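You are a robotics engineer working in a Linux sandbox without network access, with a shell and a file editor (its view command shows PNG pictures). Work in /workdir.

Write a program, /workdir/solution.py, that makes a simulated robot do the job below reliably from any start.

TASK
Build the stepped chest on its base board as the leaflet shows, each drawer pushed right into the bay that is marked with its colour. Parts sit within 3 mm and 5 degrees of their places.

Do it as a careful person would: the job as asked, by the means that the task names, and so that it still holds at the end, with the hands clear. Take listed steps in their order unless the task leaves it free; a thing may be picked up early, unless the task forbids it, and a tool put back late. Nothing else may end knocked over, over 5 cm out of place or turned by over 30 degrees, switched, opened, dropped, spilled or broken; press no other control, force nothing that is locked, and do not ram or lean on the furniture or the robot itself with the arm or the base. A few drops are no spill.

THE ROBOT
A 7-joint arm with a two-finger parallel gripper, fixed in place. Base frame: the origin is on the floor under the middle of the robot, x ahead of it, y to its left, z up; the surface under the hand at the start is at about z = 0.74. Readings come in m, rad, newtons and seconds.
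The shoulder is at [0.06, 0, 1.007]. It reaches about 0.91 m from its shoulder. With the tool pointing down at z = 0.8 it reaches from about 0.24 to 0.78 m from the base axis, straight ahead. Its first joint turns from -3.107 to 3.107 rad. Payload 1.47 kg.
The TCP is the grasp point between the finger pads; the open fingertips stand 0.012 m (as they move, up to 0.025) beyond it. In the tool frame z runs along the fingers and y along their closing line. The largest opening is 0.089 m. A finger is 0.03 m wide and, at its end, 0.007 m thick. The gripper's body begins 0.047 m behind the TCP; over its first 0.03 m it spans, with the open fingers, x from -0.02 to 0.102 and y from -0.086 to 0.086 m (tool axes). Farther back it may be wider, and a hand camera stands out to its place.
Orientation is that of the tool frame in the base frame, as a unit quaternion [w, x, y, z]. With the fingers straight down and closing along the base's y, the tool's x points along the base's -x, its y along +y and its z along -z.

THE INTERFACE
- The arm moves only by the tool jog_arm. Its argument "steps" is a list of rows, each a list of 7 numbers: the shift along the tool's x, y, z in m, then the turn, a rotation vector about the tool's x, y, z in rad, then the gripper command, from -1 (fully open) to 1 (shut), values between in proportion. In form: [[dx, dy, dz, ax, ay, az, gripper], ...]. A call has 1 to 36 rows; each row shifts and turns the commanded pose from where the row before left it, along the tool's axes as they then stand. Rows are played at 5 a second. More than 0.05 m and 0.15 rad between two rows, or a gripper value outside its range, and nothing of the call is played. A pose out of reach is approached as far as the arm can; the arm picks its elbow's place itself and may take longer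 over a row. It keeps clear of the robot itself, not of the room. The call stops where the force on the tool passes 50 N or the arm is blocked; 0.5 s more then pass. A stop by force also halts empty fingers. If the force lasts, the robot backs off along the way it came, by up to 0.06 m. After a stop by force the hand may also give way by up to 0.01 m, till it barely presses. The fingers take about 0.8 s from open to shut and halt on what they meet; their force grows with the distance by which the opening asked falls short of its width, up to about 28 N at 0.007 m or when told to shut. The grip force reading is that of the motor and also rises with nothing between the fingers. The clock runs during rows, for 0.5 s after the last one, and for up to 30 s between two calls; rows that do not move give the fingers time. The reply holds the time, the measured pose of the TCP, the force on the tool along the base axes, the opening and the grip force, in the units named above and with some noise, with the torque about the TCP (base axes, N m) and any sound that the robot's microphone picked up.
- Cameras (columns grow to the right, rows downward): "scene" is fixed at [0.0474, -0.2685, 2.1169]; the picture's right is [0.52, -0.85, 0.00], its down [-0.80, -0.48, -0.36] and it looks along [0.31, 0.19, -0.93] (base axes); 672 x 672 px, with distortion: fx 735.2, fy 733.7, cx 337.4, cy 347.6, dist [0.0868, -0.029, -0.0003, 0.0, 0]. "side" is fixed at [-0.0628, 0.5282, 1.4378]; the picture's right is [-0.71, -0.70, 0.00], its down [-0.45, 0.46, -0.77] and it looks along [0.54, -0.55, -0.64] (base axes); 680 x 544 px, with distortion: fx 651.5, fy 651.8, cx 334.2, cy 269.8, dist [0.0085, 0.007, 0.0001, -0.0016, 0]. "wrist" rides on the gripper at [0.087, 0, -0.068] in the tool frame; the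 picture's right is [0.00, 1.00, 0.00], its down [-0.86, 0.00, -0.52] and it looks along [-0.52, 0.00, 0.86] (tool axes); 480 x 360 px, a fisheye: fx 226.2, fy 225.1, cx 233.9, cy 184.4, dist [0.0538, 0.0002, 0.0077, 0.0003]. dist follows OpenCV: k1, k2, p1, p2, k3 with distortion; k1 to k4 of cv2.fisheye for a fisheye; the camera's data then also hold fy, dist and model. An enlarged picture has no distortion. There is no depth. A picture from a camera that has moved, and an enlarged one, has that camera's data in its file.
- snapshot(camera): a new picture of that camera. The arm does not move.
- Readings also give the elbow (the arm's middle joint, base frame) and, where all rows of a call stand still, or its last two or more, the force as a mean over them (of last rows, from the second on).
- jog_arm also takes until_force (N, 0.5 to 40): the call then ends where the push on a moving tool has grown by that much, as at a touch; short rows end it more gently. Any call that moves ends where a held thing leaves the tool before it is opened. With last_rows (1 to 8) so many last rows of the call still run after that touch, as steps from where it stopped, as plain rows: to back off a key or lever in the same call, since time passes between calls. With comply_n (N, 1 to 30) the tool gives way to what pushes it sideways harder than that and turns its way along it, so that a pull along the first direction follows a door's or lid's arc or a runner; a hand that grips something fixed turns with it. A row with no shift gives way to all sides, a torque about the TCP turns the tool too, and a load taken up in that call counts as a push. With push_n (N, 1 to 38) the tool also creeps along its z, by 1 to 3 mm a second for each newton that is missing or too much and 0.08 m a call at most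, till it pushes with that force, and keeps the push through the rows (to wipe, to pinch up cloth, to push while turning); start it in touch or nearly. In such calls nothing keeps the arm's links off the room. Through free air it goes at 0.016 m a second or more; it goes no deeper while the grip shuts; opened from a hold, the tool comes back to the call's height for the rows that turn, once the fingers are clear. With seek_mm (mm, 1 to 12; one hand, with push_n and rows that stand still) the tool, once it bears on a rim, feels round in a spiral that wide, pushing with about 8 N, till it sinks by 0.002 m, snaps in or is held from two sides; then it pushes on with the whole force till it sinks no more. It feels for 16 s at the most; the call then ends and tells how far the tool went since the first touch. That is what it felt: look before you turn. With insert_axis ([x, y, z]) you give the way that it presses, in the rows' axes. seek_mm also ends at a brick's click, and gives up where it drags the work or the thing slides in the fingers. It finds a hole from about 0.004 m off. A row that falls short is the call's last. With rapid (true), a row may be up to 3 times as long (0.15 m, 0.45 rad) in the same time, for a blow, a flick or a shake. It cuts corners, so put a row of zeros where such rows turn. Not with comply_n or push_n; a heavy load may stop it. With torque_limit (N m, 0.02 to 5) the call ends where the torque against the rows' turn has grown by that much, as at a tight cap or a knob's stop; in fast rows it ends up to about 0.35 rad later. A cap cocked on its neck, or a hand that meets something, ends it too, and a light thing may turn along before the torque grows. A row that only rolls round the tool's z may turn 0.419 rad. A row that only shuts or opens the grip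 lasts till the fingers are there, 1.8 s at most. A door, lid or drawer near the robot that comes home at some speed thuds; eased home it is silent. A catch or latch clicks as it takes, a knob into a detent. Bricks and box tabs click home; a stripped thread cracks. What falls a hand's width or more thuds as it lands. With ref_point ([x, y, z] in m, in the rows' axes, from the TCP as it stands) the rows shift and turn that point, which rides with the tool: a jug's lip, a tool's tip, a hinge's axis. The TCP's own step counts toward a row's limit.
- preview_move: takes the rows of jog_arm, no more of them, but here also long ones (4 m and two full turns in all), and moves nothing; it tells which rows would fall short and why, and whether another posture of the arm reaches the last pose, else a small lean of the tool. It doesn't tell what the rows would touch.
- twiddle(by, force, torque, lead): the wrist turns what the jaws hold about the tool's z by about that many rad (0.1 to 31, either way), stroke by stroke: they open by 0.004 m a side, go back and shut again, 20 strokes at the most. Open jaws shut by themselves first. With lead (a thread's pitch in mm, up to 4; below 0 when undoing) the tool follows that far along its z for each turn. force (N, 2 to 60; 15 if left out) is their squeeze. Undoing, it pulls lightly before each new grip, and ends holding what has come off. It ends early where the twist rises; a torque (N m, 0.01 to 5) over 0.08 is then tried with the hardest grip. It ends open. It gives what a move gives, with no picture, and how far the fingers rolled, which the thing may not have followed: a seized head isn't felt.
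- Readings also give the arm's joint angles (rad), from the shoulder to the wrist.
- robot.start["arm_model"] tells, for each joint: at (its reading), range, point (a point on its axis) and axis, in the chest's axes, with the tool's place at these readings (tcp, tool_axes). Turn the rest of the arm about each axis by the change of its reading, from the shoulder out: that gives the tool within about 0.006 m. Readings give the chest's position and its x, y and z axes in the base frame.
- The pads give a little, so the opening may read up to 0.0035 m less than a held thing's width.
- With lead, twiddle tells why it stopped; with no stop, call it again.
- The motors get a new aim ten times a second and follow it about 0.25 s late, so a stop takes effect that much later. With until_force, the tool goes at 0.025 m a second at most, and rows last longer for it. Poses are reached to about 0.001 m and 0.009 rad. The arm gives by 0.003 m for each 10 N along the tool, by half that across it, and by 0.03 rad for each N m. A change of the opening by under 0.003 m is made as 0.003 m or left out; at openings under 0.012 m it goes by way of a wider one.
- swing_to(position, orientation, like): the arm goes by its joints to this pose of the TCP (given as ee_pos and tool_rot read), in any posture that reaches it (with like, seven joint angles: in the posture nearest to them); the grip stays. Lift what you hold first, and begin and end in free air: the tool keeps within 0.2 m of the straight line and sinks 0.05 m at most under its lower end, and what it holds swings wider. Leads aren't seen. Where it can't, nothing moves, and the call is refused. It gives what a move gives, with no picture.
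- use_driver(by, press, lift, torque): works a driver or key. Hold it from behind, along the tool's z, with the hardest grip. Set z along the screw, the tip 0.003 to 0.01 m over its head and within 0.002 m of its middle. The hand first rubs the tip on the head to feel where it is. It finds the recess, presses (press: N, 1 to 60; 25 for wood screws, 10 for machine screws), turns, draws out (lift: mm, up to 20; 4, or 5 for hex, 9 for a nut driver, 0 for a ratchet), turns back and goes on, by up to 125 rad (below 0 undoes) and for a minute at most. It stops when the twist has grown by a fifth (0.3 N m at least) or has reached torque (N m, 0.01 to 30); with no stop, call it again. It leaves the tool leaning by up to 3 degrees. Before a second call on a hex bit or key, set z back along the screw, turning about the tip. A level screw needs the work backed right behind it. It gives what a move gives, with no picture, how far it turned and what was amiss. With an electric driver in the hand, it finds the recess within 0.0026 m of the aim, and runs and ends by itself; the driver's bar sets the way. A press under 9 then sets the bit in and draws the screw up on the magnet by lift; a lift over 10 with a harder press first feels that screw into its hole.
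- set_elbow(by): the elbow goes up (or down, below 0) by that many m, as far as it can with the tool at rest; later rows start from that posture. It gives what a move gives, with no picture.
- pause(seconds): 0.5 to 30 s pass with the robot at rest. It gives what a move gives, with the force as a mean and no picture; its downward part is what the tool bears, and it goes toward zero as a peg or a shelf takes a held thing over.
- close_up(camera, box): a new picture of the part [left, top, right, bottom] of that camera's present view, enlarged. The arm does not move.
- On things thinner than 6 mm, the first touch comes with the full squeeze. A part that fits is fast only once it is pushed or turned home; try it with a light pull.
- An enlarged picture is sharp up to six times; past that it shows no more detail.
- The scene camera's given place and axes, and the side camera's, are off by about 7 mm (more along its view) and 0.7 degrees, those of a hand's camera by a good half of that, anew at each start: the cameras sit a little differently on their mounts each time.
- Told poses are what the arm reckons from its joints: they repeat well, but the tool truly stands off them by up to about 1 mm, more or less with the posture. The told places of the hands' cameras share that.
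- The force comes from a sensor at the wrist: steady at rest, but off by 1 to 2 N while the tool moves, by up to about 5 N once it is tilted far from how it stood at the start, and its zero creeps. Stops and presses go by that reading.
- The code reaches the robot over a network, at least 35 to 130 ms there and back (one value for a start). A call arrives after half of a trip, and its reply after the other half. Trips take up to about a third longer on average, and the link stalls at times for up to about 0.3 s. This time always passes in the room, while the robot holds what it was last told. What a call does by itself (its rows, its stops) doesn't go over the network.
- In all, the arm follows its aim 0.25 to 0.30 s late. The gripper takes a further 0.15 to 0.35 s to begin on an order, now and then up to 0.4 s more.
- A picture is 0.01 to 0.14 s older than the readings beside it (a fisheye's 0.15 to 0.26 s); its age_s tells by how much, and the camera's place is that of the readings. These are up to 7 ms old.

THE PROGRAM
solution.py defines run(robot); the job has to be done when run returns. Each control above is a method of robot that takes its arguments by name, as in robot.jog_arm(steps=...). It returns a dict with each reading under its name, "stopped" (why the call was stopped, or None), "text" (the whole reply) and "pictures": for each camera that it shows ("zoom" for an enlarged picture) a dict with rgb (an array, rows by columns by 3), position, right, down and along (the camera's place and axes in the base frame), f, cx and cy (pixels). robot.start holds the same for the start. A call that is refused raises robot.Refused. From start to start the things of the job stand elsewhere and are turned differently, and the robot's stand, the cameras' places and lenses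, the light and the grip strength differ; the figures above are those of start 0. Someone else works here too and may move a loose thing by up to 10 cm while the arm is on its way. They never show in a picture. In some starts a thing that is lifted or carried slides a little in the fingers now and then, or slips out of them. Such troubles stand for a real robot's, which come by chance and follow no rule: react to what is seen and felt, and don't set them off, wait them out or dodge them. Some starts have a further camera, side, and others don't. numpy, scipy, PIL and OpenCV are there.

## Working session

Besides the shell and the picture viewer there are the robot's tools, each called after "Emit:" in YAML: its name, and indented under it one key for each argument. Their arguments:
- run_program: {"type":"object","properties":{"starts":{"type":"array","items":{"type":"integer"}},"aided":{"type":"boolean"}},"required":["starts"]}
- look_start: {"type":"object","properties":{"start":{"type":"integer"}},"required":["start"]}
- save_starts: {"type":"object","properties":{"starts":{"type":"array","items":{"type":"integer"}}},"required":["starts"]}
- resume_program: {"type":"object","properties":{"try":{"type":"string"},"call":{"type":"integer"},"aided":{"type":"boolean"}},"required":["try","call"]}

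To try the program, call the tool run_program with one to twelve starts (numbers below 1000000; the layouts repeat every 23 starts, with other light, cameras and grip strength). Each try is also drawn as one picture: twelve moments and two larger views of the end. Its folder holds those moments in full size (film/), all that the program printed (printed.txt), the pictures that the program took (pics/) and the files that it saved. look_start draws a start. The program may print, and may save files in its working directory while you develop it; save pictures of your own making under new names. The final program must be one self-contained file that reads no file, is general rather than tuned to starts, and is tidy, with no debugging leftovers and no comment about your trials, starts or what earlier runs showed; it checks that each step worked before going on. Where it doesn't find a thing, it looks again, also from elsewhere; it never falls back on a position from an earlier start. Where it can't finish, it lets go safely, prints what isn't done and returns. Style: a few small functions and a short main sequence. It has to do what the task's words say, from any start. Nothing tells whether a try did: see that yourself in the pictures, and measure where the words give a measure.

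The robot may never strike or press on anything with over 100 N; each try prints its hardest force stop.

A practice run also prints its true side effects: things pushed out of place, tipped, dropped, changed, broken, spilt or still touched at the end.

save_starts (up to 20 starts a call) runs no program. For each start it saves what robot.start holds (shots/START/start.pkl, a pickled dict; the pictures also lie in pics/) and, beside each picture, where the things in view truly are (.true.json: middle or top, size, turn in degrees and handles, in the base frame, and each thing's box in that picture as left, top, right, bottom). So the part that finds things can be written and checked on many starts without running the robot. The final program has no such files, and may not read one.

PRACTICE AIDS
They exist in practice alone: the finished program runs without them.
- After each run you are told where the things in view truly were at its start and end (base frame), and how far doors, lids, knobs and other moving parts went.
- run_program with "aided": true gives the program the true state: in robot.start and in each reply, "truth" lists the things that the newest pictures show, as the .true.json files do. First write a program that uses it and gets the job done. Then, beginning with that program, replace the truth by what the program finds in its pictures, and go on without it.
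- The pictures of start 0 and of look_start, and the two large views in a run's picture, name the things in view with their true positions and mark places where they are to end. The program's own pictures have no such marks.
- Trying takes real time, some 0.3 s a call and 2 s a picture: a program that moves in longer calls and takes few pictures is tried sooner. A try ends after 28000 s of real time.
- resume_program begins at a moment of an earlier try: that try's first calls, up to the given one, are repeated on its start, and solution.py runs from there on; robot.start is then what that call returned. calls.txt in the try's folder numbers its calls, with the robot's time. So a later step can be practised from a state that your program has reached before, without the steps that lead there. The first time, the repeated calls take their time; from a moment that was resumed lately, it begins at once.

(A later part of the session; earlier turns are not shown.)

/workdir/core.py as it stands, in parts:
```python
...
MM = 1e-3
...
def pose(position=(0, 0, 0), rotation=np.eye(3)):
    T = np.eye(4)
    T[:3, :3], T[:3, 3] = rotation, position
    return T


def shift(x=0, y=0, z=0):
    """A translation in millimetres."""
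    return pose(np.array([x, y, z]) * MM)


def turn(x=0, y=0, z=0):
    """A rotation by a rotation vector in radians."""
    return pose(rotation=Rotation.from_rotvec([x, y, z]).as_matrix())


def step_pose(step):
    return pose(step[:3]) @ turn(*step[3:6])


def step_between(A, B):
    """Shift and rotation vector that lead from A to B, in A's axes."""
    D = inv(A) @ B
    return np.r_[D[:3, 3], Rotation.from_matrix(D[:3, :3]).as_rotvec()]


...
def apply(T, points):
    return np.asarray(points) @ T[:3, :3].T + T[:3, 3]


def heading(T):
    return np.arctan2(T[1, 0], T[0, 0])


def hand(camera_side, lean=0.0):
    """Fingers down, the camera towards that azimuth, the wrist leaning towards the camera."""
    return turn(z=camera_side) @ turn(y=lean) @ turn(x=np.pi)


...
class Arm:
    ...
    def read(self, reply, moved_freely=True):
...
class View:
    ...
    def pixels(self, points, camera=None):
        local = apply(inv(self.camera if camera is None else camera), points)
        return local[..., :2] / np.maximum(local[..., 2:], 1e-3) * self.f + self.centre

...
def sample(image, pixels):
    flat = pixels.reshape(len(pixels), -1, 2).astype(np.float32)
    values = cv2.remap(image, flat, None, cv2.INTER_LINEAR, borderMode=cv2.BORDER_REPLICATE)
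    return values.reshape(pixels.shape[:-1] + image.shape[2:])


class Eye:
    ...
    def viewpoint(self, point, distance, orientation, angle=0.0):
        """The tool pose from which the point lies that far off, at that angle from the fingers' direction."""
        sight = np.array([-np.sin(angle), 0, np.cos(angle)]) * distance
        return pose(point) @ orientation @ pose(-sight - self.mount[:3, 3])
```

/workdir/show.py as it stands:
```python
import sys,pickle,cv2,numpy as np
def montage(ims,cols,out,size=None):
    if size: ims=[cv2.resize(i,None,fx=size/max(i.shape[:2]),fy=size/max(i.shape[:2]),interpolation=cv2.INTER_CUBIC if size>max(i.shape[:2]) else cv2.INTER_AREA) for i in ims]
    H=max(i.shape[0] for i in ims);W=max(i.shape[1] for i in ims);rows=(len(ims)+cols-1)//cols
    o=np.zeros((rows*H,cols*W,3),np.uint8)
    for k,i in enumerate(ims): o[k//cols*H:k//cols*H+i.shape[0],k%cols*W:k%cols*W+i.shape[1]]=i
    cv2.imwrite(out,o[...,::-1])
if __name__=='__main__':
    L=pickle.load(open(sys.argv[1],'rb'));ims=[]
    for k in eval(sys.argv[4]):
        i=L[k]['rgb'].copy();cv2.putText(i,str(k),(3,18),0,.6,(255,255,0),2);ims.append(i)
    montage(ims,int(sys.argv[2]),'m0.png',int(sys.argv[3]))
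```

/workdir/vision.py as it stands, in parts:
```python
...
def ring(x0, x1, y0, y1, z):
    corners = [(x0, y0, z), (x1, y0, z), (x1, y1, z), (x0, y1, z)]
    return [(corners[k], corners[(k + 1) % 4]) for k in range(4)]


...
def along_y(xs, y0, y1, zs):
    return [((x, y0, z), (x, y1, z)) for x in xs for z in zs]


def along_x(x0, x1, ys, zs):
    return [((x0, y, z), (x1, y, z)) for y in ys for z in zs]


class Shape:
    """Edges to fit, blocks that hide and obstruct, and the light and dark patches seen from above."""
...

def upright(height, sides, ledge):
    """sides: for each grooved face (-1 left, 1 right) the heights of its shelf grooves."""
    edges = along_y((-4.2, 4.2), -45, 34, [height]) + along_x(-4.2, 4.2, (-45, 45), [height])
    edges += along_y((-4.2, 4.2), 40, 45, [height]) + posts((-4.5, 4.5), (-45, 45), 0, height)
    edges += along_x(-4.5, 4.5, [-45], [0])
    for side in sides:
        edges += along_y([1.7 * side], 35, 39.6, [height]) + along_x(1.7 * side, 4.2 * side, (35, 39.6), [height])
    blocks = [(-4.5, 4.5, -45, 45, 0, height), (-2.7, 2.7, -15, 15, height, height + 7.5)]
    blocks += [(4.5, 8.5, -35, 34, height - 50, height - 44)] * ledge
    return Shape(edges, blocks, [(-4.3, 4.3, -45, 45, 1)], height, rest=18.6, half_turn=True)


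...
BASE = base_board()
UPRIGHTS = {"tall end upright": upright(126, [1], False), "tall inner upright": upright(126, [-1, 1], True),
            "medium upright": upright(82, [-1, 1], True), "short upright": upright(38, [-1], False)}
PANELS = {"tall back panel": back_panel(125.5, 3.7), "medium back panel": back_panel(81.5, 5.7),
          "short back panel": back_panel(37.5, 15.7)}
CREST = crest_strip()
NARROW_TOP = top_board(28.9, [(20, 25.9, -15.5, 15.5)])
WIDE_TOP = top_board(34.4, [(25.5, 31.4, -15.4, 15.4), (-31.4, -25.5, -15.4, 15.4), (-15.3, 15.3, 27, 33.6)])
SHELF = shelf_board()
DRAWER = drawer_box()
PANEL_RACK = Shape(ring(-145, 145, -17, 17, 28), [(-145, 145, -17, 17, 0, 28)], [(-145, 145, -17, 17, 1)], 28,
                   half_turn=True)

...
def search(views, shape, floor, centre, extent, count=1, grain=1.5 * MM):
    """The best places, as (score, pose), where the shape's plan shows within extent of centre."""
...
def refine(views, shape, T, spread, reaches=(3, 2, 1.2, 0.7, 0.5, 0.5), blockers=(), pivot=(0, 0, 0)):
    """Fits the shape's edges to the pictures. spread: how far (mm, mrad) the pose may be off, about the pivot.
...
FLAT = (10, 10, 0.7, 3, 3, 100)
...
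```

```bash
cd /workdir && cat > t_surv.py <<'E'
import sys,pickle,json,glob,time
from vision import *
from show import montage
np.set_printoptions(suppress=True,precision=1,linewidth=200)
def truth(k):
    tr={}
    for f in glob.glob(f'shots/{k}/pics/*.true.json'):
        for t in json.load(open(f))['things']: tr[(t['name'],tuple(t['centre']))]=t
    return list(tr.values())
def load(k):
    V,base=pickle.load(open(f'runs/008_start{k}/views.pkl','rb'))
    return V,base,truth(k)
def draw(v,items,z=1):
    im=cv2.resize(v.rgb,None,fx=z,fy=z,interpolation=cv2.INTER_CUBIC)
    for shape,T in items:
        for a,b in (v.pixels(apply(T,shape.edges))+.5)*z-.5:
            if abs(np.r_[a,b]).max()<3000*z: cv2.line(im,tuple((a*16).astype(int)),tuple((b*16).astype(int)),(0,255,255),1,cv2.LINE_AA,4)
    return im
def near(tr,T,shape):
    c=apply(T,shape.corners.mean(0))
    t=min(tr,key=lambda t:np.linalg.norm(np.array(t['centre'])-c))
    return t['name'][:14],((c-t['centre'])*1e3).round(1),round((np.degrees(heading(T))-t['yaw']+180)%360-180,1)
if __name__=='__main__':
  for k in (0,3,5,6,8,11):
    V,base,tr=load(k);floor=base[2,3]-.018;print('start',k)
    for name,shape,n in [('narrow',NARROW_TOP,4),('wide',WIDE_TOP,2),('shelf',SHELF,5),('drawer',DRAWER,8)]:
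        t0=time.process_time()
        R=search(V,shape,floor,(.55,base[1,3]),np.array([.35,.62]),n,grain=2*MM);t1=time.process_time()
        o=[]
        for s,T in R:
            T,sup=refine(V,shape,T,FLAT,(4,3,2,1.2,1.2))
            nm,d,y=near(tr,T,shape)
            o.append(f'{s:.2f}/{sup:.2f} {nm[:4]} {np.linalg.norm(d[:2]):.0f} {y:.0f}')
        print(' ',name,f'{t1-t0:.1f}s',' | '.join(o))
E
python3 t_surv.py
```

```text
start 0
  narrow 1.3s 0.85/0.97 narr 1 -0 | 0.81/0.88 narr 1 -0 | 0.72/0.67 wide 6 -0 | 0.43/0.39 shor 52 90
  wide 1.4s 0.80/0.79 wide 0 -0 | 0.46/0.53 narr 5 -0
  shelf 0.5s 0.92/0.87 shel 0 0 | 0.91/0.92 shel 1 0 | 0.90/0.88 shel 85 0 | 0.84/0.69 cres 96 -3 | 0.75/0.50 blue 106 -139
  drawer 1.3s 0.71/0.86 blue 109 41 | 0.68/0.89 blue 107 12 | 0.64/0.77 blue 1 -0 | 0.63/0.73 blue 100 -139 | 0.62/0.91 blue 1 -0 | 0.62/0.87 blue 0 -0 | 0.61/0.93 cres 105 -3 | 0.55/0.77 blue 109 -165
start 3
  narrow 1.3s 0.84/0.93 narr 4 -0 | 0.79/0.84 narr 5 -0 | 0.68/0.72 wide 1 -1 | 0.43/0.48 medi 114 -177
  wide 1.3s 0.80/0.87 wide 5 -0 | 0.44/0.68 narr 10 180
  shelf 0.5s 0.92/0.80 shel 3 -0 | 0.91/0.86 shel 3 -0 | 0.88/0.73 shel 82 -0 | 0.86/0.71 cres 87 -5 | 0.74/0.39 blue 11 -0
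  drawer 1.1s 0.67/0.89 blue 3 -0 | 0.67/0.91 blue 111 -3 | 0.63/0.92 cres 95 -5 | 0.60/0.77 blue 4 -1 | 0.57/0.80 blue 2 -0 | 0.53/0.78 blue 120 177 | 0.53/0.87 cres 81 175 | 0.51/0.82 blue 80 11
start 5
  narrow 1.3s 0.87/0.96 narr 1 0 | 0.86/0.95 narr 0 0 | 0.74/0.74 wide 7 -180 | 0.52/0.52 medi 7 -0
  wide 1.4s 0.84/0.93 wide 1 0 | 0.44/0.52 narr 7 0
  shelf 0.5s 0.93/0.97 shel 84 -0 | 0.93/1.00 shel 1 -0 | 0.91/1.00 shel 1 -0 | 0.86/0.62 blue 89 85 | 0.74/0.98 blue 91 4
  drawer 1.1s 0.68/0.90 blue 1 0 | 0.67/0.88 blue 85 4 | 0.64/0.92 blue 1 -0 | 0.63/0.91 blue 109 -121 | 0.63/0.95 blue 1 -0 | 0.61/0.89 blue 82 85 | 0.60/0.94 blue 97 -95 | 0.59/0.92 blue 15 -180
start 6
  narrow 1.3s 0.86/0.90 narr 2 1 | 0.85/0.76 narr 2 1 | 0.71/0.61 wide 8 0 | 0.42/0.28 shel 10 174
  wide 1.4s 0.81/0.64 wide 3 1 | 0.48/0.47 narr 4 -179
  shelf 0.5s 0.92/0.78 shel 1 1 | 0.91/0.88 shel 2 1 | 0.90/0.68 shel 85 1 | 0.74/0.52 blue 94 164 | 0.68/0.51 medi 99 -76
  drawer 1.1s 0.66/0.87 blue 1 0 | 0.65/0.80 blue 150 -108 | 0.63/0.87 blue 89 -16 | 0.61/0.67 blue 2 1 | 0.61/0.81 blue 2 0 | 0.56/0.85 blue 97 164 | 0.52/0.60 blue 97 100 | 0.52/0.80 blue 14 -180
start 8
  narrow 1.4s 0.87/0.88 narr 0 0 | 0.82/0.96 narr 1 0 | 0.73/0.71 wide 6 -180 | 0.43/0.57 narr 162 -78
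  wide 1.4s 0.83/0.87 wide 1 0 | 0.47/0.46 narr 5 0
  shelf 0.5s 0.92/0.91 shel 0 -0 | 0.91/0.92 shel 85 -0 | 0.90/1.00 shel 1 -0 | 0.87/0.74 blue 91 -0 | 0.82/0.71 cres 98 1
  drawer 1.1s 0.69/0.92 blue 1 0 | 0.65/0.91 blue 119 -145 | 0.64/0.91 blue 0 0 | 0.63/0.91 blue 92 180 | 0.62/0.84 blue 1 -0 | 0.62/0.92 blue 91 -0 | 0.61/0.95 blue 97 -6 | 0.56/0.82 blue 19 -180
start 11
  narrow 1.3s 0.86/1.00 narr 3 0 | 0.84/0.86 narr 2 -0 | 0.73/0.71 wide 7 -180 | 0.46/0.48 medi 48 90
  wide 1.4s 0.83/0.79 wide 2 0 | 0.45/0.60 narr 7 180
  shelf 0.5s 0.92/0.82 shel 2 -1 | 0.90/0.80 shel 3 -1 | 0.90/0.82 shel 84 -0 | 0.83/0.50 blue 96 17 | 0.79/0.50 blue 135 43
  drawer 1.1s 0.70/0.80 blue 142 43 | 0.69/0.90 blue 2 -0 | 0.67/0.89 blue 85 -21 | 0.64/0.85 blue 1 -0 | 0.63/0.82 blue 93 17 | 0.63/0.79 blue 130 -137 | 0.62/0.87 blue 0 -1 | 0.60/0.91 blue 93 -163
```

```bash
cd /workdir && cat > t2.py <<'E'
from t_surv import *
ims=[]
for k in (3,5,6,8,11):
    V,base,tr=load(k);floor=base[2,3]-.018
    ims+=[V[1].rgb,V[4].rgb]
    print(k,step_between(np.eye(4),V[0].eye.error)*1e3, base[:3,3]*1e3, np.degrees(heading(base)).round(2))
    for name,shape,n in [('narrow',NARROW_TOP,2),('shelf',SHELF,2),('drawer',DRAWER,6)]:
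        for s,T in search(V,shape,floor,(.55,base[1,3]),np.array([.35,.62]),n,grain=2*MM):
            T,sup=refine(V,shape,T,FLAT,(4,3,2,1.2,1.2))
            r=near(tr,T,shape)
            if np.linalg.norm(r[1])<10 and k in (3,6): print('  ',T[:2,3]*1e3,r)
montage(ims,4,'m0.png',380)
E
python3 t2.py
```

```text
3 [  0.1  -0.1   0.4  -2.8 -13.4   9.7] [565.6  71.  758. ] -90.66
   [392.5 339.4] ('narrow top boa', array([-0.5,  4.4,  0.3]), np.float64(-0.4))
   [390.4 246.6] ('narrow top boa', array([-0.6,  4.5, -0.4]), np.float64(-0.3))
   [565.5 480.9] ('shelf board', array([1.5, 2.9, 0.8]), np.float64(-0.2))
   [584.1 398. ] ('shelf board', array([0.1, 3. , 0.8]), np.float64(-0.2))
   [ 368.2 -364.7] ('blue chest dra', array([-0.5,  2.9,  0.3]), np.float64(-0.5))
   [ 470.4 -124.2] ('blue chest dra', array([ 2.8,  2.6, -1.1]), np.float64(-0.9))
   [ 528.8 -194.4] ('blue chest dra', array([ 1.6,  1.8, -2.2]), np.float64(-0.5))
5 [-0.4  2.8 -3.8 -2.6  3.6  0.9] [515.2 -80.  758.1] -90.09
6 [  0.7   2.1  -8.4  -9.5   4.2 -10.1] [564.2 -30.1 758.5] -89.46
   [410.2 315.6] ('narrow top boa', array([-0.8, -1.4,  1.1]), np.float64(0.9))
   [414.8 222.8] ('narrow top boa', array([-0.2, -2.2,  1.2]), np.float64(0.6))
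   [532.5 293.9] ('shelf board', array([-0.5, -0.1,  1.2]), np.float64(0.9))
   [516.6 377.3] ('shelf board', array([-1.4, -0.7,  1.2]), np.float64(0.9))
   [ 455.  -505.1] ('blue chest dra', array([ 0.1, -0.9,  0.9]), np.float64(0.1))
   [ 432.  -153.9] ('blue chest dra', array([-1.2, -1.6,  2.8]), np.float64(0.6))
   [ 506.9 -318.1] ('blue chest dra', array([-2.3,  0.1,  0.1]), np.float64(0.3))
8 [-2.9  0.4  3.6 -4.4  2.7  3.1] [ 514.9 -129.8  758.3] -89.99
11 [ 1.8  4.6 -6.9  5.5  0.3  7.4] [515.7 -80.6 758.1] -90.38
```

View /workdir/m0.png

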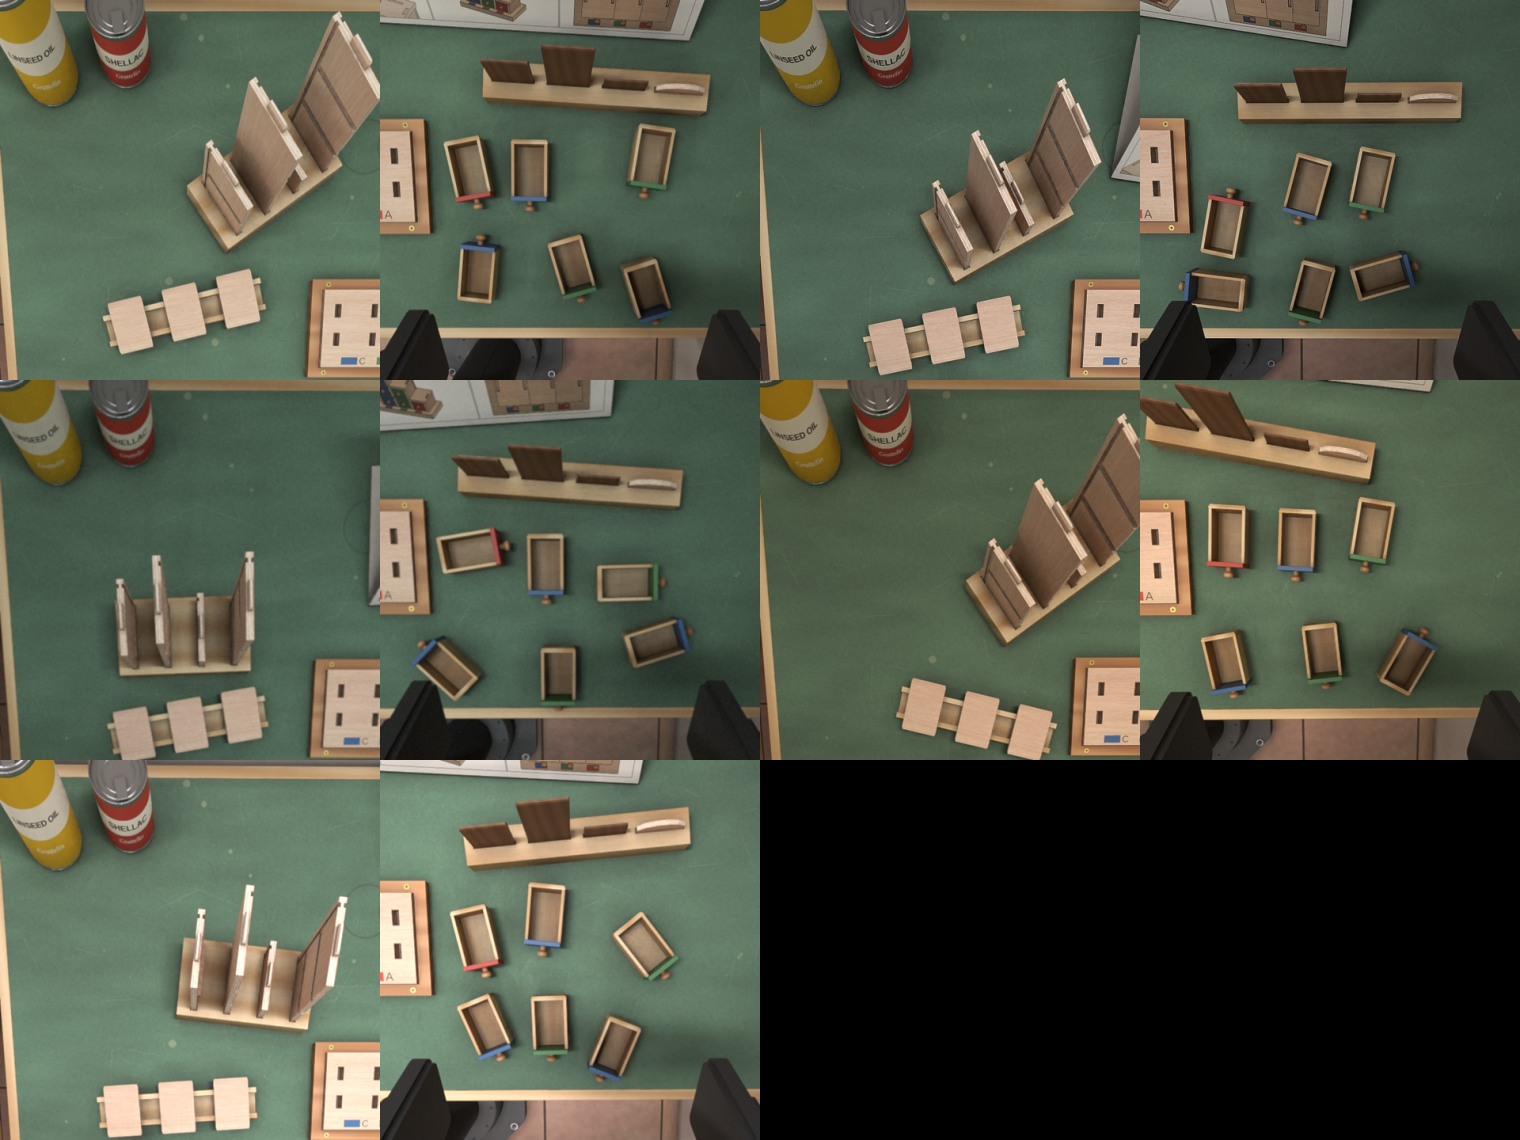

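```bash
cd /workdir && cat > t2.py <<'E'
from t_surv import *
for k in (0,3,5,6,8,11):
    V,base,tr=load(k);floor=base[2,3]-.018
    T,s=refine([V[2]],BASE,base,FREE,(6,4,3,2,1.2,1.2,1,1))
    print(k,round(s,2),step_between(base,T)*1e3,[ (t['name'],t['centre'],t['yaw']) for t in tr if 'base' in t['name']])
E
python3 t2.py; ls runs/008_start3/pics | head -40; cat runs/008_start3/pics/*zoom.json | head -c 900
```

```text
0 1.0 [-0.3  0.  -0.2  1.2  1.2  0.4] []
3 1.0 [-1.1  0.5  0.1  0.6  5.3  1. ] []
5 1.0 [-0.4  0.1 -0.4 -2.3  0.7  0.1] []
6 1.0 [-0.4 -0.4 -0.9 -8.7  1.7  0. ] []
8 1.0 [ 0.   0.4 -0.4 -1.8  4.3  0.6] []
11 1.0 [-0.8  0.8  0.   2.6  4.   1.1] []
000_scene.json
000_scene.png
000_side.json
000_side.png
000_wrist.json
000_wrist.png
005_zoom.json
005_zoom.png
008_zoom.json
008_zoom.png
010_zoom.json
010_zoom.png
013_zoom.json
013_zoom.png
015_zoom.json
015_zoom.png
018_zoom.json
018_zoom.png
020_zoom.json
020_zoom.png
024_zoom.json
024_zoom.png
025_zoom.json
025_zoom.png
028_zoom.json
028_zoom.png
029_zoom.json
029_zoom.png
033_zoom.json
033_zoom.png
034_zoom.json
034_zoom.png
{"position": [0.52, 0.0008, 1.2103], "right": [0.0008, -1.0, 0.0017], "down": [-0.9929, -0.0006, 0.1188], "along": [-0.1188, -0.0017, -0.9929], "f": 383.7, "cx": 239.0, "cy": 308.3, "age_s": 0.185}{"position": [0.5457, -0.0947, 0.9712], "right": [-0.9912, 0.1321, 0.001], "down": [0.0884, 0.6573, 0.7484], "along": [0.0981, 0.742, -0.6633], "f": 447.5, "cx": 263.1, "cy": 409.8, "age_s": 0.203}{"position": [0.5682, 0.0946, 1.0269], "right": [-0.9998, 0.0235, -0.0014], "down": [0.0233, 0.9957, 0.0902], "along": [0.0036, 0.0901, -0.9959], "f": 453.8, "cx": 227.1, "cy": 344.7, "age_s": 0.21}{"position": [0.5267, 0.0687, 1.0252], "right": [0.0033, -1.0, 0.0068], "down": [-0.9991, -0.003, 0.0424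], "along": [-0.0424, -0.0069, -0.9991], "f": 455.0, "cx": 240.5, "cy": 326.4, "age_s": 0.182}{"position": [0.6848, 0.0687, 1.0003], "right": [0.0022, -1.0, 0.0041], "down": [-0.7984, 0.0008, 0.6022], "al
```

```bash
cd /workdir && cat > t3.py <<'E'
from t_surv import *
V,base,tr=load(0);eye=V[0].eye
def cov(views):
    rng=np.random.default_rng(0);out=[]
    P=apply(base,BASE.edges[:,0])
    cams=[]
    for side,lean,dist,ang,off in views:
        st=eye.viewpoint(base[:3,3],dist,hand(side,lean),ang)@shift(y=off)
        cams.append(st@eye.mount)
    def proj(C,P):
        l=apply(inv(C),P);return l/np.linalg.norm(l,axis=1,keepdims=True)
    for it in range(60):
        seen=[]
        for C in cams:
            Ct=C@step_pose(rng.normal(size=6)*[.25,.25,.25,.5,.5,.5]*1e-3)
            B=base@step_pose(rng.normal(size=6)*[.1,.1,.3,5,5,1]*1e-3)
            seen.append(proj(Ct,apply(B,BASE.edges[:,0])))
        def m(x):
            P=apply(base@step_pose(x[6:]*MM),BASE.edges[:,0])
            return np.concatenate([((proj(C@step_pose(x[:6]*MM),P)-s)*270).ravel() for C,s in zip(cams,seen)])
        out.append(least_squares(m,np.zeros(12)).x)
    print(np.std(out,0).round(2),'lowest tcp',min((C@inv(eye.mount))[2,3] for C in cams).round(3))
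np.set_printoptions(precision=2)
old=[(s,l,.27,.35,0) for s,l in ((-1.7, 0.3), (-1.6, -0.45), (0, -0.5), (0, 0.1), (1.6, -0.45), (1.7, 0.3))]
cov(old)
cov([(s,l,d,a,o*(-1)**i) for i,(s,l,d,a,_) in enumerate(old) for o in [110]])
cov([(s,l,d,a,o*(-1)**i) for i,(s,l,d,a,_) in enumerate(old) for o in [110]]+[(0,-.42,.47,.42,0)])
new=[(0,-.42,.47,.42,0),(-1.6,.2,.27,.35,-110),(-1.6,-.5,.26,.6,110),(0,-.5,.24,.45,-130),(0,-.5,.24,.45,130),(0,.2,.25,.3,0),(1.6,-.5,.26,.6,-110),(1.6,.2,.27,.35,110)]
cov(new)
new=[(0,-.42,.47,.42,0),(-1.6,.2,.27,.35,-110),(-1.6,-.5,.26,.6,110),(0,-.5,.24,.45,-130),(0,-.5,.24,.45,130),(0,-.7,.24,.9,0),(0,.2,.25,.3,0),(1.6,-.5,.26,.6,-110),(1.6,.2,.27,.35,110)]
cov(new)
E
python3 t3.py
```

```text
[0.74 0.97 0.35 3.54 4.06 8.31 0.13 0.13 0.34 3.   2.79 8.65] lowest tcp 0.924
[0.44 0.81 0.37 2.98 1.4  1.18 0.12 0.15 0.36 2.59 2.48 1.49] lowest tcp 0.924
[0.43 0.55 0.34 1.77 1.27 1.17 0.13 0.18 0.39 2.43 2.91 1.42] lowest tcp 0.924
[0.33 0.4  0.35 1.35 1.05 1.09 0.12 0.15 0.37 2.16 2.07 1.06] lowest tcp 0.897
[0.32 0.39 0.34 1.29 1.1  0.94 0.12 0.13 0.33 2.25 2.36 1.1 ] lowest tcp 0.886
```

```bash
cd /workdir && cat > t4.py <<'E'
from t_surv import *
def ortho(v,T,box,z,g=0.4):
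    xs=np.arange(box[0],box[1],g);ys=np.arange(box[3],box[2],-g)
    P=np.dstack([*np.meshgrid(xs,ys),np.full((len(ys),len(xs)),z)])*MM
    im=sample(v.rgb,v.pixels(apply(T,P))).copy()
    for x in range(int(np.ceil(box[0]/20))*20,int(box[1]),20):
        c=int((x-box[0])/g);cv2.line(im,(c,0),(c,8),(255,255,0));cv2.putText(im,str(x),(c-10,20),0,.35,(255,255,0))
    for y in range(int(np.ceil(box[2]/20))*20,int(box[3]),20):
        r=int((box[3]-y)/g);cv2.line(im,(0,r),(8,r),(255,255,0));cv2.putText(im,str(y),(10,r+4),0,.35,(255,255,0))
    return im
if __name__=='__main__':
  ims=[]
  for k in (0,5,11):
    V,base,tr=load(k);t={t['name']:t for t in tr}
    c=(np.array(t['tall back panel']['centre'])+t['short back panel']['centre'])/2
    T=pose([*c[:2],0])@turn(z=np.radians(t['tall back panel']['yaw']))
    ims.append(ortho(V[4] if k!=11 else V[4],T,(-180,180,-50,90),768))
  V,base,tr=load(6);t={t['name']:t for t in tr}
  c=(np.array(t['tall end upright']['centre'])+t['short upright']['centre'])/2
  T=pose([*c[:2],0])@turn(z=np.radians(t['short upright']['yaw']))
  ims.append(ortho(V[1],T,(-180,180,-70,70),763.5))
  montage(ims,2,'m0.png')
E
python3 t4.py
```

```text
(no output)
```

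View /workdir/m0.png

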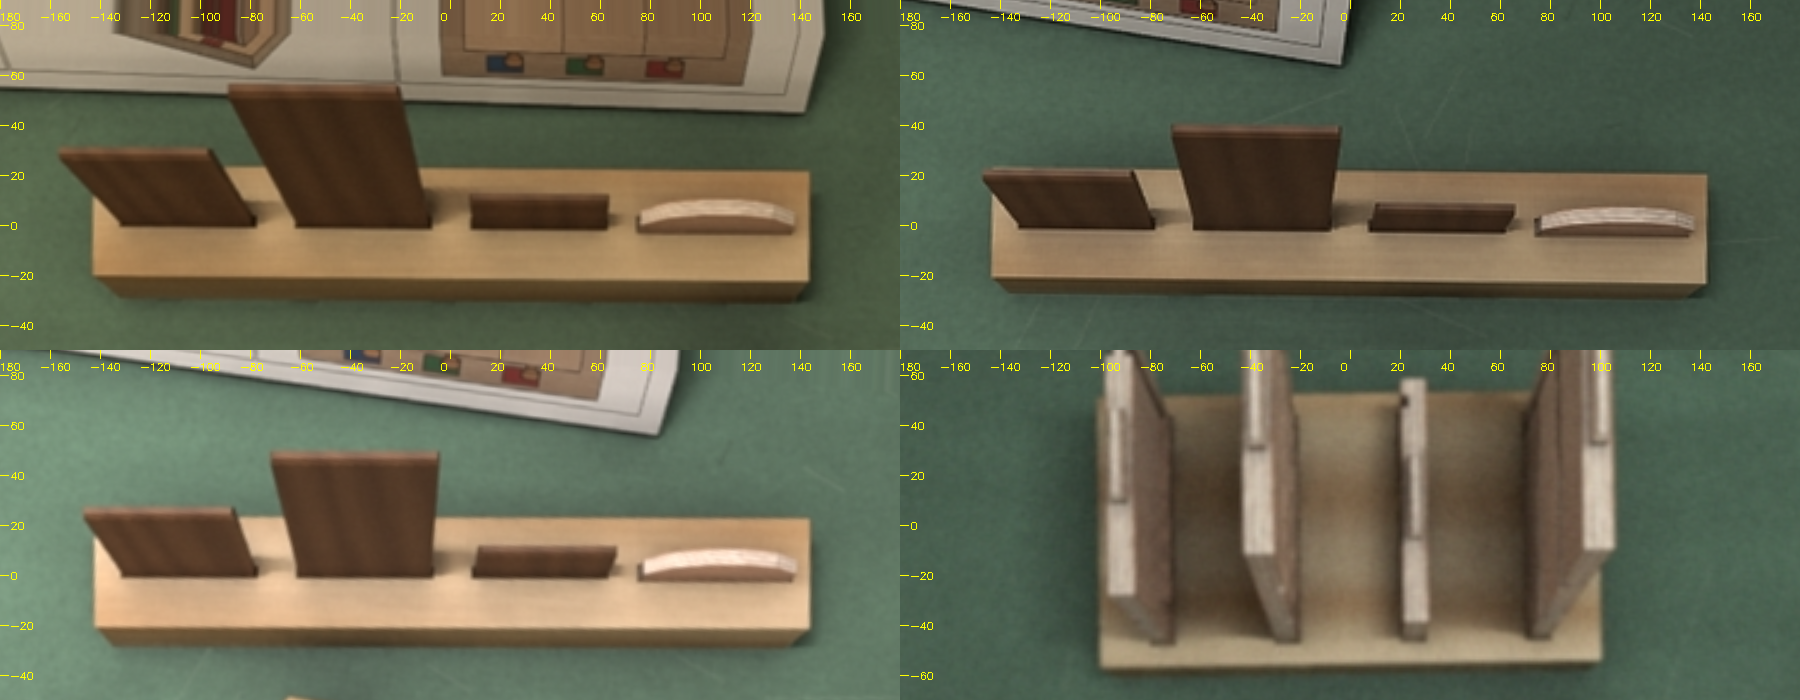

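```bash
cd /workdir
python3 - <<'E'
import re
s=open('vision.py').read()
s=s.replace('''def upright(height, sides, ledge):
    """sides: for each grooved face (-1 left, 1 right) the heights of its shelf grooves."""
''','''def upright(height, sides, ledge):
    """sides: for each face with a panel groove (-1 left, 1 right) the heights of its shelf grooves."""
''')
s=s.replace('''    for side in sides:
        edges += along_y([1.7 * side], 35, 39.6, [height]) + along_x(1.7 * side, 4.2 * side, (35, 39.6), [height])
''','''    for side, grooves in sides.items():
        edges += along_y([1.7 * side], 35, 39.6, [height]) + along_x(1.7 * side, 4.2 * side, (35, 39.6), [height])
        edges += along_y([4.5 * side], -45, 34, [z + rise for z in grooves for rise in (0, 6.6)])
    edges += along_y([8.5], -35, 34, [height - 44]) * ledge
''')
s=s.replace('''UPRIGHTS = {"tall end upright": upright(126, [1], False), "tall inner upright": upright(126, [-1, 1], True),
            "medium upright": upright(82, [-1, 1], True), "short upright": upright(38, [-1], False)}''','''UPRIGHTS = {"tall end upright": upright(126, {1: (38, 82)}, False),
            "tall inner upright": upright(126, {-1: (38, 82), 1: (38,)}, True),
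            "medium upright": upright(82, {-1: (38,), 1: ()}, True), "short upright": upright(38, {-1: ()}, False)}''')
s=s.replace('''PANEL_RACK = Shape(ring(-145, 145, -17, 17, 28), [(-145, 145, -17, 17, 0, 28)], [(-145, 145, -17, 17, 1)], 28,
                   half_turn=True)''','''PANEL_RACK = Shape(ring(-143, 143, -21, 21, 28), [(-143, 143, -21, 21, 0, 28)], [(-143, 143, -21, 21, 1)], 28,
                   half_turn=True)''')
open('vision.py','w').write(s)
E
cat > t5.py <<'E'
from t_surv import *
for k in (0,3,5,6,8,11):
    V,base,tr=load(k);floor=base[2,3]-.018;print('start',k)
    for name,shape in UPRIGHTS.items():
        o=[]
        for s,T in search(V,shape,floor,(.55,base[1,3]),np.array([.35,.62]),5,grain=2*MM):
            T,sup=refine(V,shape,T,FLAT,(4,3,2,1.2,1.2))
            nm,d,y=near(tr,T,shape)
            o.append(f'{s:.2f}/{sup:.2f} {nm[:6]} {np.linalg.norm(d[:2]):.0f} {y:.0f}')
        print(' ',name[:6],' | '.join(o))
    R=search(V,PANEL_RACK,floor,(.55,base[1,3]),np.array([.35,.62]),2,grain=2*MM)
    rack,sup=refine(V,PANEL_RACK,R[0][1],FLAT,(4,3,2,1.2,1.2))
    print('  rack',[round(r[0],2) for r in R],round(sup,2))
    if k in (0,6):
      for name,shape in [*PANELS.items(),('crest',CREST)]:
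        o=[]
        for x in (-105,-35,35,105):
            T,sup=refine(V,shape,rack@shift(x,0,shape.rest),(1.5,1.5,.7,5,5,10),(2,1.2,1.2),[(rack,PANEL_RACK.blocks)])
            nm,d,y=near(tr,T,shape)
            o.append(f'{sup:.2f} {nm[:6]} {d}')
        print(' ',name[:6],' | '.join(o))
E
python3 t5.py
```

```text
start 0
  tall e 0.93/0.82 tall i 2 0 | 0.89/0.41 blue c 42 -98 | 0.88/0.32 narrow 92 88 | 0.88/0.32 blue c 64 82 | 0.87/0.38 blue c 87 82
  tall i 0.93/0.87 tall i 1 0 | 0.89/0.32 blue c 43 -98 | 0.88/0.35 narrow 92 88 | 0.88/0.38 blue c 63 82 | 0.87/0.39 blue c 87 82
  medium 0.87/0.53 narrow 97 88 | 0.87/0.31 blue c 23 77 | 0.86/0.28 blue c 45 -97 | 0.85/0.45 narrow 120 88 | 0.85/0.42 blue c 61 82
  short  0.83/0.71 narrow 95 -92 | 0.83/0.61 short  40 88 | 0.82/0.61 short  5 90 | 0.82/0.59 narrow 118 88 | 0.81/0.58 blue c 50 -98
  rack [0.77, 0.6] 0.57
  tall b 0.47 medium [ 0.6  0.3 19.6] | 0.88 tall b [-0.4 -1.  -0.2] | 0.74 short  [-1.2 -0.2 32.2] | 0.35 crest  [ 0.4 -0.  37.4]
  medium 0.61 medium [ 0.6  0.2 -0.3] | 0.33 tall b [ -0.1  -0.9 -19.6] | 0.61 short  [-2.2 -0.5 12.2] | 0.43 crest  [-2.7 -0.4 17.1]
  short  0.16 medium [  0.8   0.4 -11.5] | 0.15 tall b [ -0.2  -0.8 -31.6] | 0.50 short  [-0.2 -0.1  0.4] | 0.38 crest  [-2.3 -1.3  5.2]
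  crest 0.29 medium [ -1.9   0.6 -12.3] | 0.29 tall b [ -2.4  -0.3 -32.4] | 0.45 short  [ 0.8 -0.6 -0.2] | 1.00 crest  [ 0.1 -0.4  4.7]
start 3
  tall e 0.89/0.23 blue c 70 -84 | 0.89/0.26 blue c 89 -84 | 0.88/0.28 narrow 178 91 | 0.87/0.18 blue c 123 -84 | 0.87/0.20 blue c 146 -84
  tall i 0.89/0.31 blue c 69 -84 | 0.89/0.27 blue c 88 -84 | 0.88/0.27 narrow 178 90 | 0.87/0.19 blue c 122 -84 | 0.87/0.20 blue c 145 -84
  medium 0.86/0.27 blue c 70 -84 | 0.86/0.36 blue c 85 -84 | 0.85/0.47 narrow 173 91 | 0.85/0.27 blue c 104 -84 | 0.85/0.32 blue c 120 -84
  short  0.82/0.45 blue c 88 -84 | 0.82/0.70 narrow 176 90 | 0.81/0.45 blue c 102 -84 | 0.81/0.77 short  55 90 | 0.81/0.28 blue c 80 -90
  rack [0.71, 0.58] 0.48
start 5
  tall e 0.89/0.42 narrow 94 -80 | 0.89/0.28 narrow 119 100 | 0.88/0.51 narrow 46 -80 | 0.87/0.26 blue c 135 -173 | 0.87/0.36 blue c 94 -173
  tall i 0.89/0.32 narrow 94 -80 | 0.89/0.29 narrow 120 100 | 0.88/0.45 narrow 46 -80 | 0.87/0.27 blue c 135 -173 | 0.87/0.34 blue c 95 -173
  medium 0.90/0.91 medium 1 -0 | 0.87/0.43 narrow 87 -80 | 0.86/0.53 narrow 108 100 | 0.86/0.50 narrow 132 100 | 0.85/0.42 narrow 44 -80
  short  0.86/0.75 medium 13 -0 | 0.81/0.44 blue c 73 -173 | 0.80/0.55 narrow 84 -80 | 0.80/0.60 narrow 134 100 | 0.80/0.62 narrow 104 100
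  rack [0.81, 0.63] 0.59
start 6
  tall e 0.92/0.88 tall e 2 1 | 0.91/0.77 tall i 4 0 | 0.88/0.44 blue c 108 45 | 0.88/0.46 blue c 146 45 | 0.87/0.42 blue c 167 45
  tall i 0.92/0.85 tall e 2 1 | 0.91/0.74 tall i 3 0 | 0.88/0.28 blue c 109 45 | 0.88/0.29 blue c 146 45 | 0.87/0.27 blue c 167 45
  medium 0.90/0.85 medium 2 0 | 0.89/0.54 tall i 15 1 | 0.87/0.58 tall e 11 1 | 0.85/0.51 blue c 151 45 | 0.85/0.32 blue c 107 45
  short  0.90/0.88 short  1 1 | 0.88/0.67 medium 14 1 | 0.85/0.70 tall e 25 1 | 0.84/0.65 tall b 60 -82 | 0.83/0.73 tall e 48 0
  rack [0.74, 0.6] 0.43
  tall b 0.24 medium [-0.9  2.5 19.6] | 0.61 tall b [-0.6  1.6 -0.2] | 0.18 short  [-0.4  2.3 31.8] | 0.11 crest  [-2.3  2.6 36.9]
  medium 0.56 medium [-1.1  2.3 -0.9] | 0.26 tall b [ -0.7   1.6 -20.3] | 0.65 short  [-0.4  2.3 11.8] | 0.53 crest  [-0.6  1.4 17. ]
  short  0.18 medium [ -1.1   2.4 -12.4] | 0.12 tall b [ -0.5   1.9 -32.3] | 0.47 short  [ 0.1  2.2 -0.1] | 0.37 crest  [-2.   2.9  4.9]
  crest 0.21 medium [ -0.4   1.3 -13.1] | 0.26 tall b [ -1.7   1.7 -33.1] | 0.40 short  [-1.8  2.  -0.9] | 1.00 crest  [-0.8  1.6  4.3]
start 8
  tall e 0.91/0.60 tall i 2 -2 | 0.90/0.31 narrow 100 102 | 0.88/0.36 blue c 76 80 | 0.87/0.22 narrow 125 102 | 0.87/0.36 blue c 97 80
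  tall i 0.91/0.86 tall i 0 -0 | 0.90/0.30 narrow 100 102 | 0.88/0.35 blue c 76 80 | 0.87/0.23 narrow 126 102 | 0.87/0.35 blue c 97 80
  medium 0.86/0.91 medium 0 -0 | 0.86/0.33 blue c 65 80 | 0.86/0.28 crest  52 94 | 0.86/0.51 narrow 89 -78 | 0.85/0.45 blue c 86 80
  short  0.86/0.47 crest  74 94 | 0.84/0.50 crest  77 93 | 0.82/0.52 blue c 53 80 | 0.82/0.41 blue c 61 80 | 0.81/0.53 blue c 54 79
  rack [0.74, 0.6] 0.58
start 11
  tall e 0.90/0.91 tall e 2 -0 | 0.89/0.24 narrow 202 98 | 0.88/0.20 narrow 172 98 | 0.88/0.21 blue c 62 68 | 0.88/0.29 blue c 197 68
  tall i 0.90/0.83 tall e 3 -0 | 0.89/0.25 narrow 202 98 | 0.88/0.20 narrow 172 98 | 0.88/0.21 blue c 61 68 | 0.88/0.30 blue c 196 68
  medium 0.88/0.86 medium 1 -0 | 0.87/0.45 tall e 22 -2 | 0.86/0.39 medium 191 96 | 0.85/0.49 narrow 205 98 | 0.85/0.45 blue c 203 68
  short  0.87/0.67 medium 19 -1 | 0.84/0.60 tall b 64 82 | 0.82/0.75 narrow 186 98 | 0.82/0.65 short  64 82 | 0.82/0.68 narrow 170 98
  rack [0.77, 0.62] 0.54
```

```bash
cd /workdir && cat > t5.py <<'E'
from t_surv import *
import copy
def rack(hx,hy,h): return Shape(ring(-hx,hx,-hy,hy,h),[(-hx,hx,-hy,hy,0,h)],[(-hx,hx,-hy,hy,1)],h,half_turn=True)
for k in (0,3,5,6,8,11):
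    V,base,tr=load(k);floor=base[2,3]-.018;print('start',k)
    W=[]
    for v in V:
        w=copy.copy(v);w.smooth=np.dstack([(v.smooth[...,0]-v.smooth[...,1])*2]*3);W.append(w)
    t={t['name']:t for t in tr}
    for nm,VV in (('red',V),('warm',W)):
      o=[]
      for shape,a,b in ((rack(100,54,23.5),'tall end upright','short upright'),(rack(143,21,28),'tall back panel','short back panel')):
        c=(np.array(t[a]['centre'])+t[b]['centre'])/2
        for s,T in search(VV,shape,floor,(.55,base[1,3]),np.array([.35,.62]),2,grain=2*MM):
            T,sup=refine(V,shape,T,(10,10,3,3,3,100),(4,3,2,1.2,1.2))
            o.append(f"{s:.2f}/{sup:.2f} {((T[:2,3]-c[:2])*1e3).round()} {(T[2,3]-floor)*1e3:.1f} {np.degrees(heading(T))-t[a]['yaw']:.0f}")
      print(' ',nm,' | '.join(o))
E
python3 t5.py
```

```text
start 0
  red 0.69/0.90 [0. 0.] 0.8 0 | 0.51/0.66 [ 17. -30.] 0.8 1 | 0.77/0.75 [-6.  4.] 16.4 -0 | 0.60/0.65 [ -7. -18.] 17.4 -0
  warm 0.64/0.79 [-3.  5.] 1.1 0 | 0.46/0.43 [-362.  -83.] -1.0 -27 | 0.59/0.57 [-1. -0.] 0.3 -0 | 0.46/0.46 [-86. 292.] 0.1 -0
start 3
  red 0.59/0.72 [-9.  7.] 10.8 -0 | 0.53/0.78 [-391.  101.] -3.9 -36 | 0.71/0.48 [1. 1.] 0.2 0 | 0.58/0.64 [-10. -61.] 18.1 -0
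  warm 0.51/0.59 [-390.   39.] 3.2 -36 | 0.47/0.61 [-6.  6.] 1.7 -0 | 0.50/0.35 [-2.  1.] -0.2 2 | 0.45/0.51 [-339.   35.] -0.4 3
start 5
  red 0.71/0.85 [0. 1.] 0.9 -0 | 0.60/0.56 [ 102. -548.] 2.0 54 | 0.81/0.58 [-1.  0.] -0.0 -0 | 0.63/0.69 [-5. 27.] 16.3 -0
  warm 0.65/0.85 [0. 1.] 0.9 -0 | 0.49/0.46 [-337.  -67.] -5.0 -29 | 0.67/0.58 [-1.  0.] -0.0 -0 | 0.54/0.74 [-5. 24.] 16.4 -0
start 6
  red 0.78/0.80 [-2.  0.] 0.8 1 | 0.48/0.42 [ 103. -378.] -2.6 2 | 0.74/0.45 [-3.  5.] 8.8 0 | 0.60/0.53 [-6. 24.] 20.2 1
  warm 0.72/0.80 [-2.  0.] 0.8 1 | 0.48/0.49 [ -1. -21.] 1.6 1 | 0.61/0.48 [-2.  2.] -0.1 1 | 0.49/0.54 [-6. 23.] 19.6 1
start 8
  red 0.74/0.83 [-0.  1.] 0.3 -0 | 0.54/0.69 [-18.  25.] 0.3 -0 | 0.74/0.59 [-1.  1.] 0.5 0 | 0.60/0.46 [ -4. -16.] 2.4 0
  warm 0.67/0.84 [-0.  1.] 0.3 -0 | 0.49/0.51 [  93. -319.] -3.0 -42 | 0.56/0.59 [-1.  1.] 0.5 0 | 0.45/0.35 [107.  59.] -3.4 4
start 11
  red 0.77/0.69 [1. 0.] 0.8 -0 | 0.51/0.44 [  1. -20.] -3.5 0 | 0.77/0.54 [-0. -0.] 0.0 -0 | 0.62/0.70 [ -5. -15.] 20.5 -0
  warm 0.63/0.69 [1. 0.] 0.8 -0 | 0.50/0.82 [ 102. -324.] 3.0 3 | 0.61/0.50 [ 1. -0.] 0.2 0 | 0.49/0.67 [-8. 23.] 19.9 -0
```

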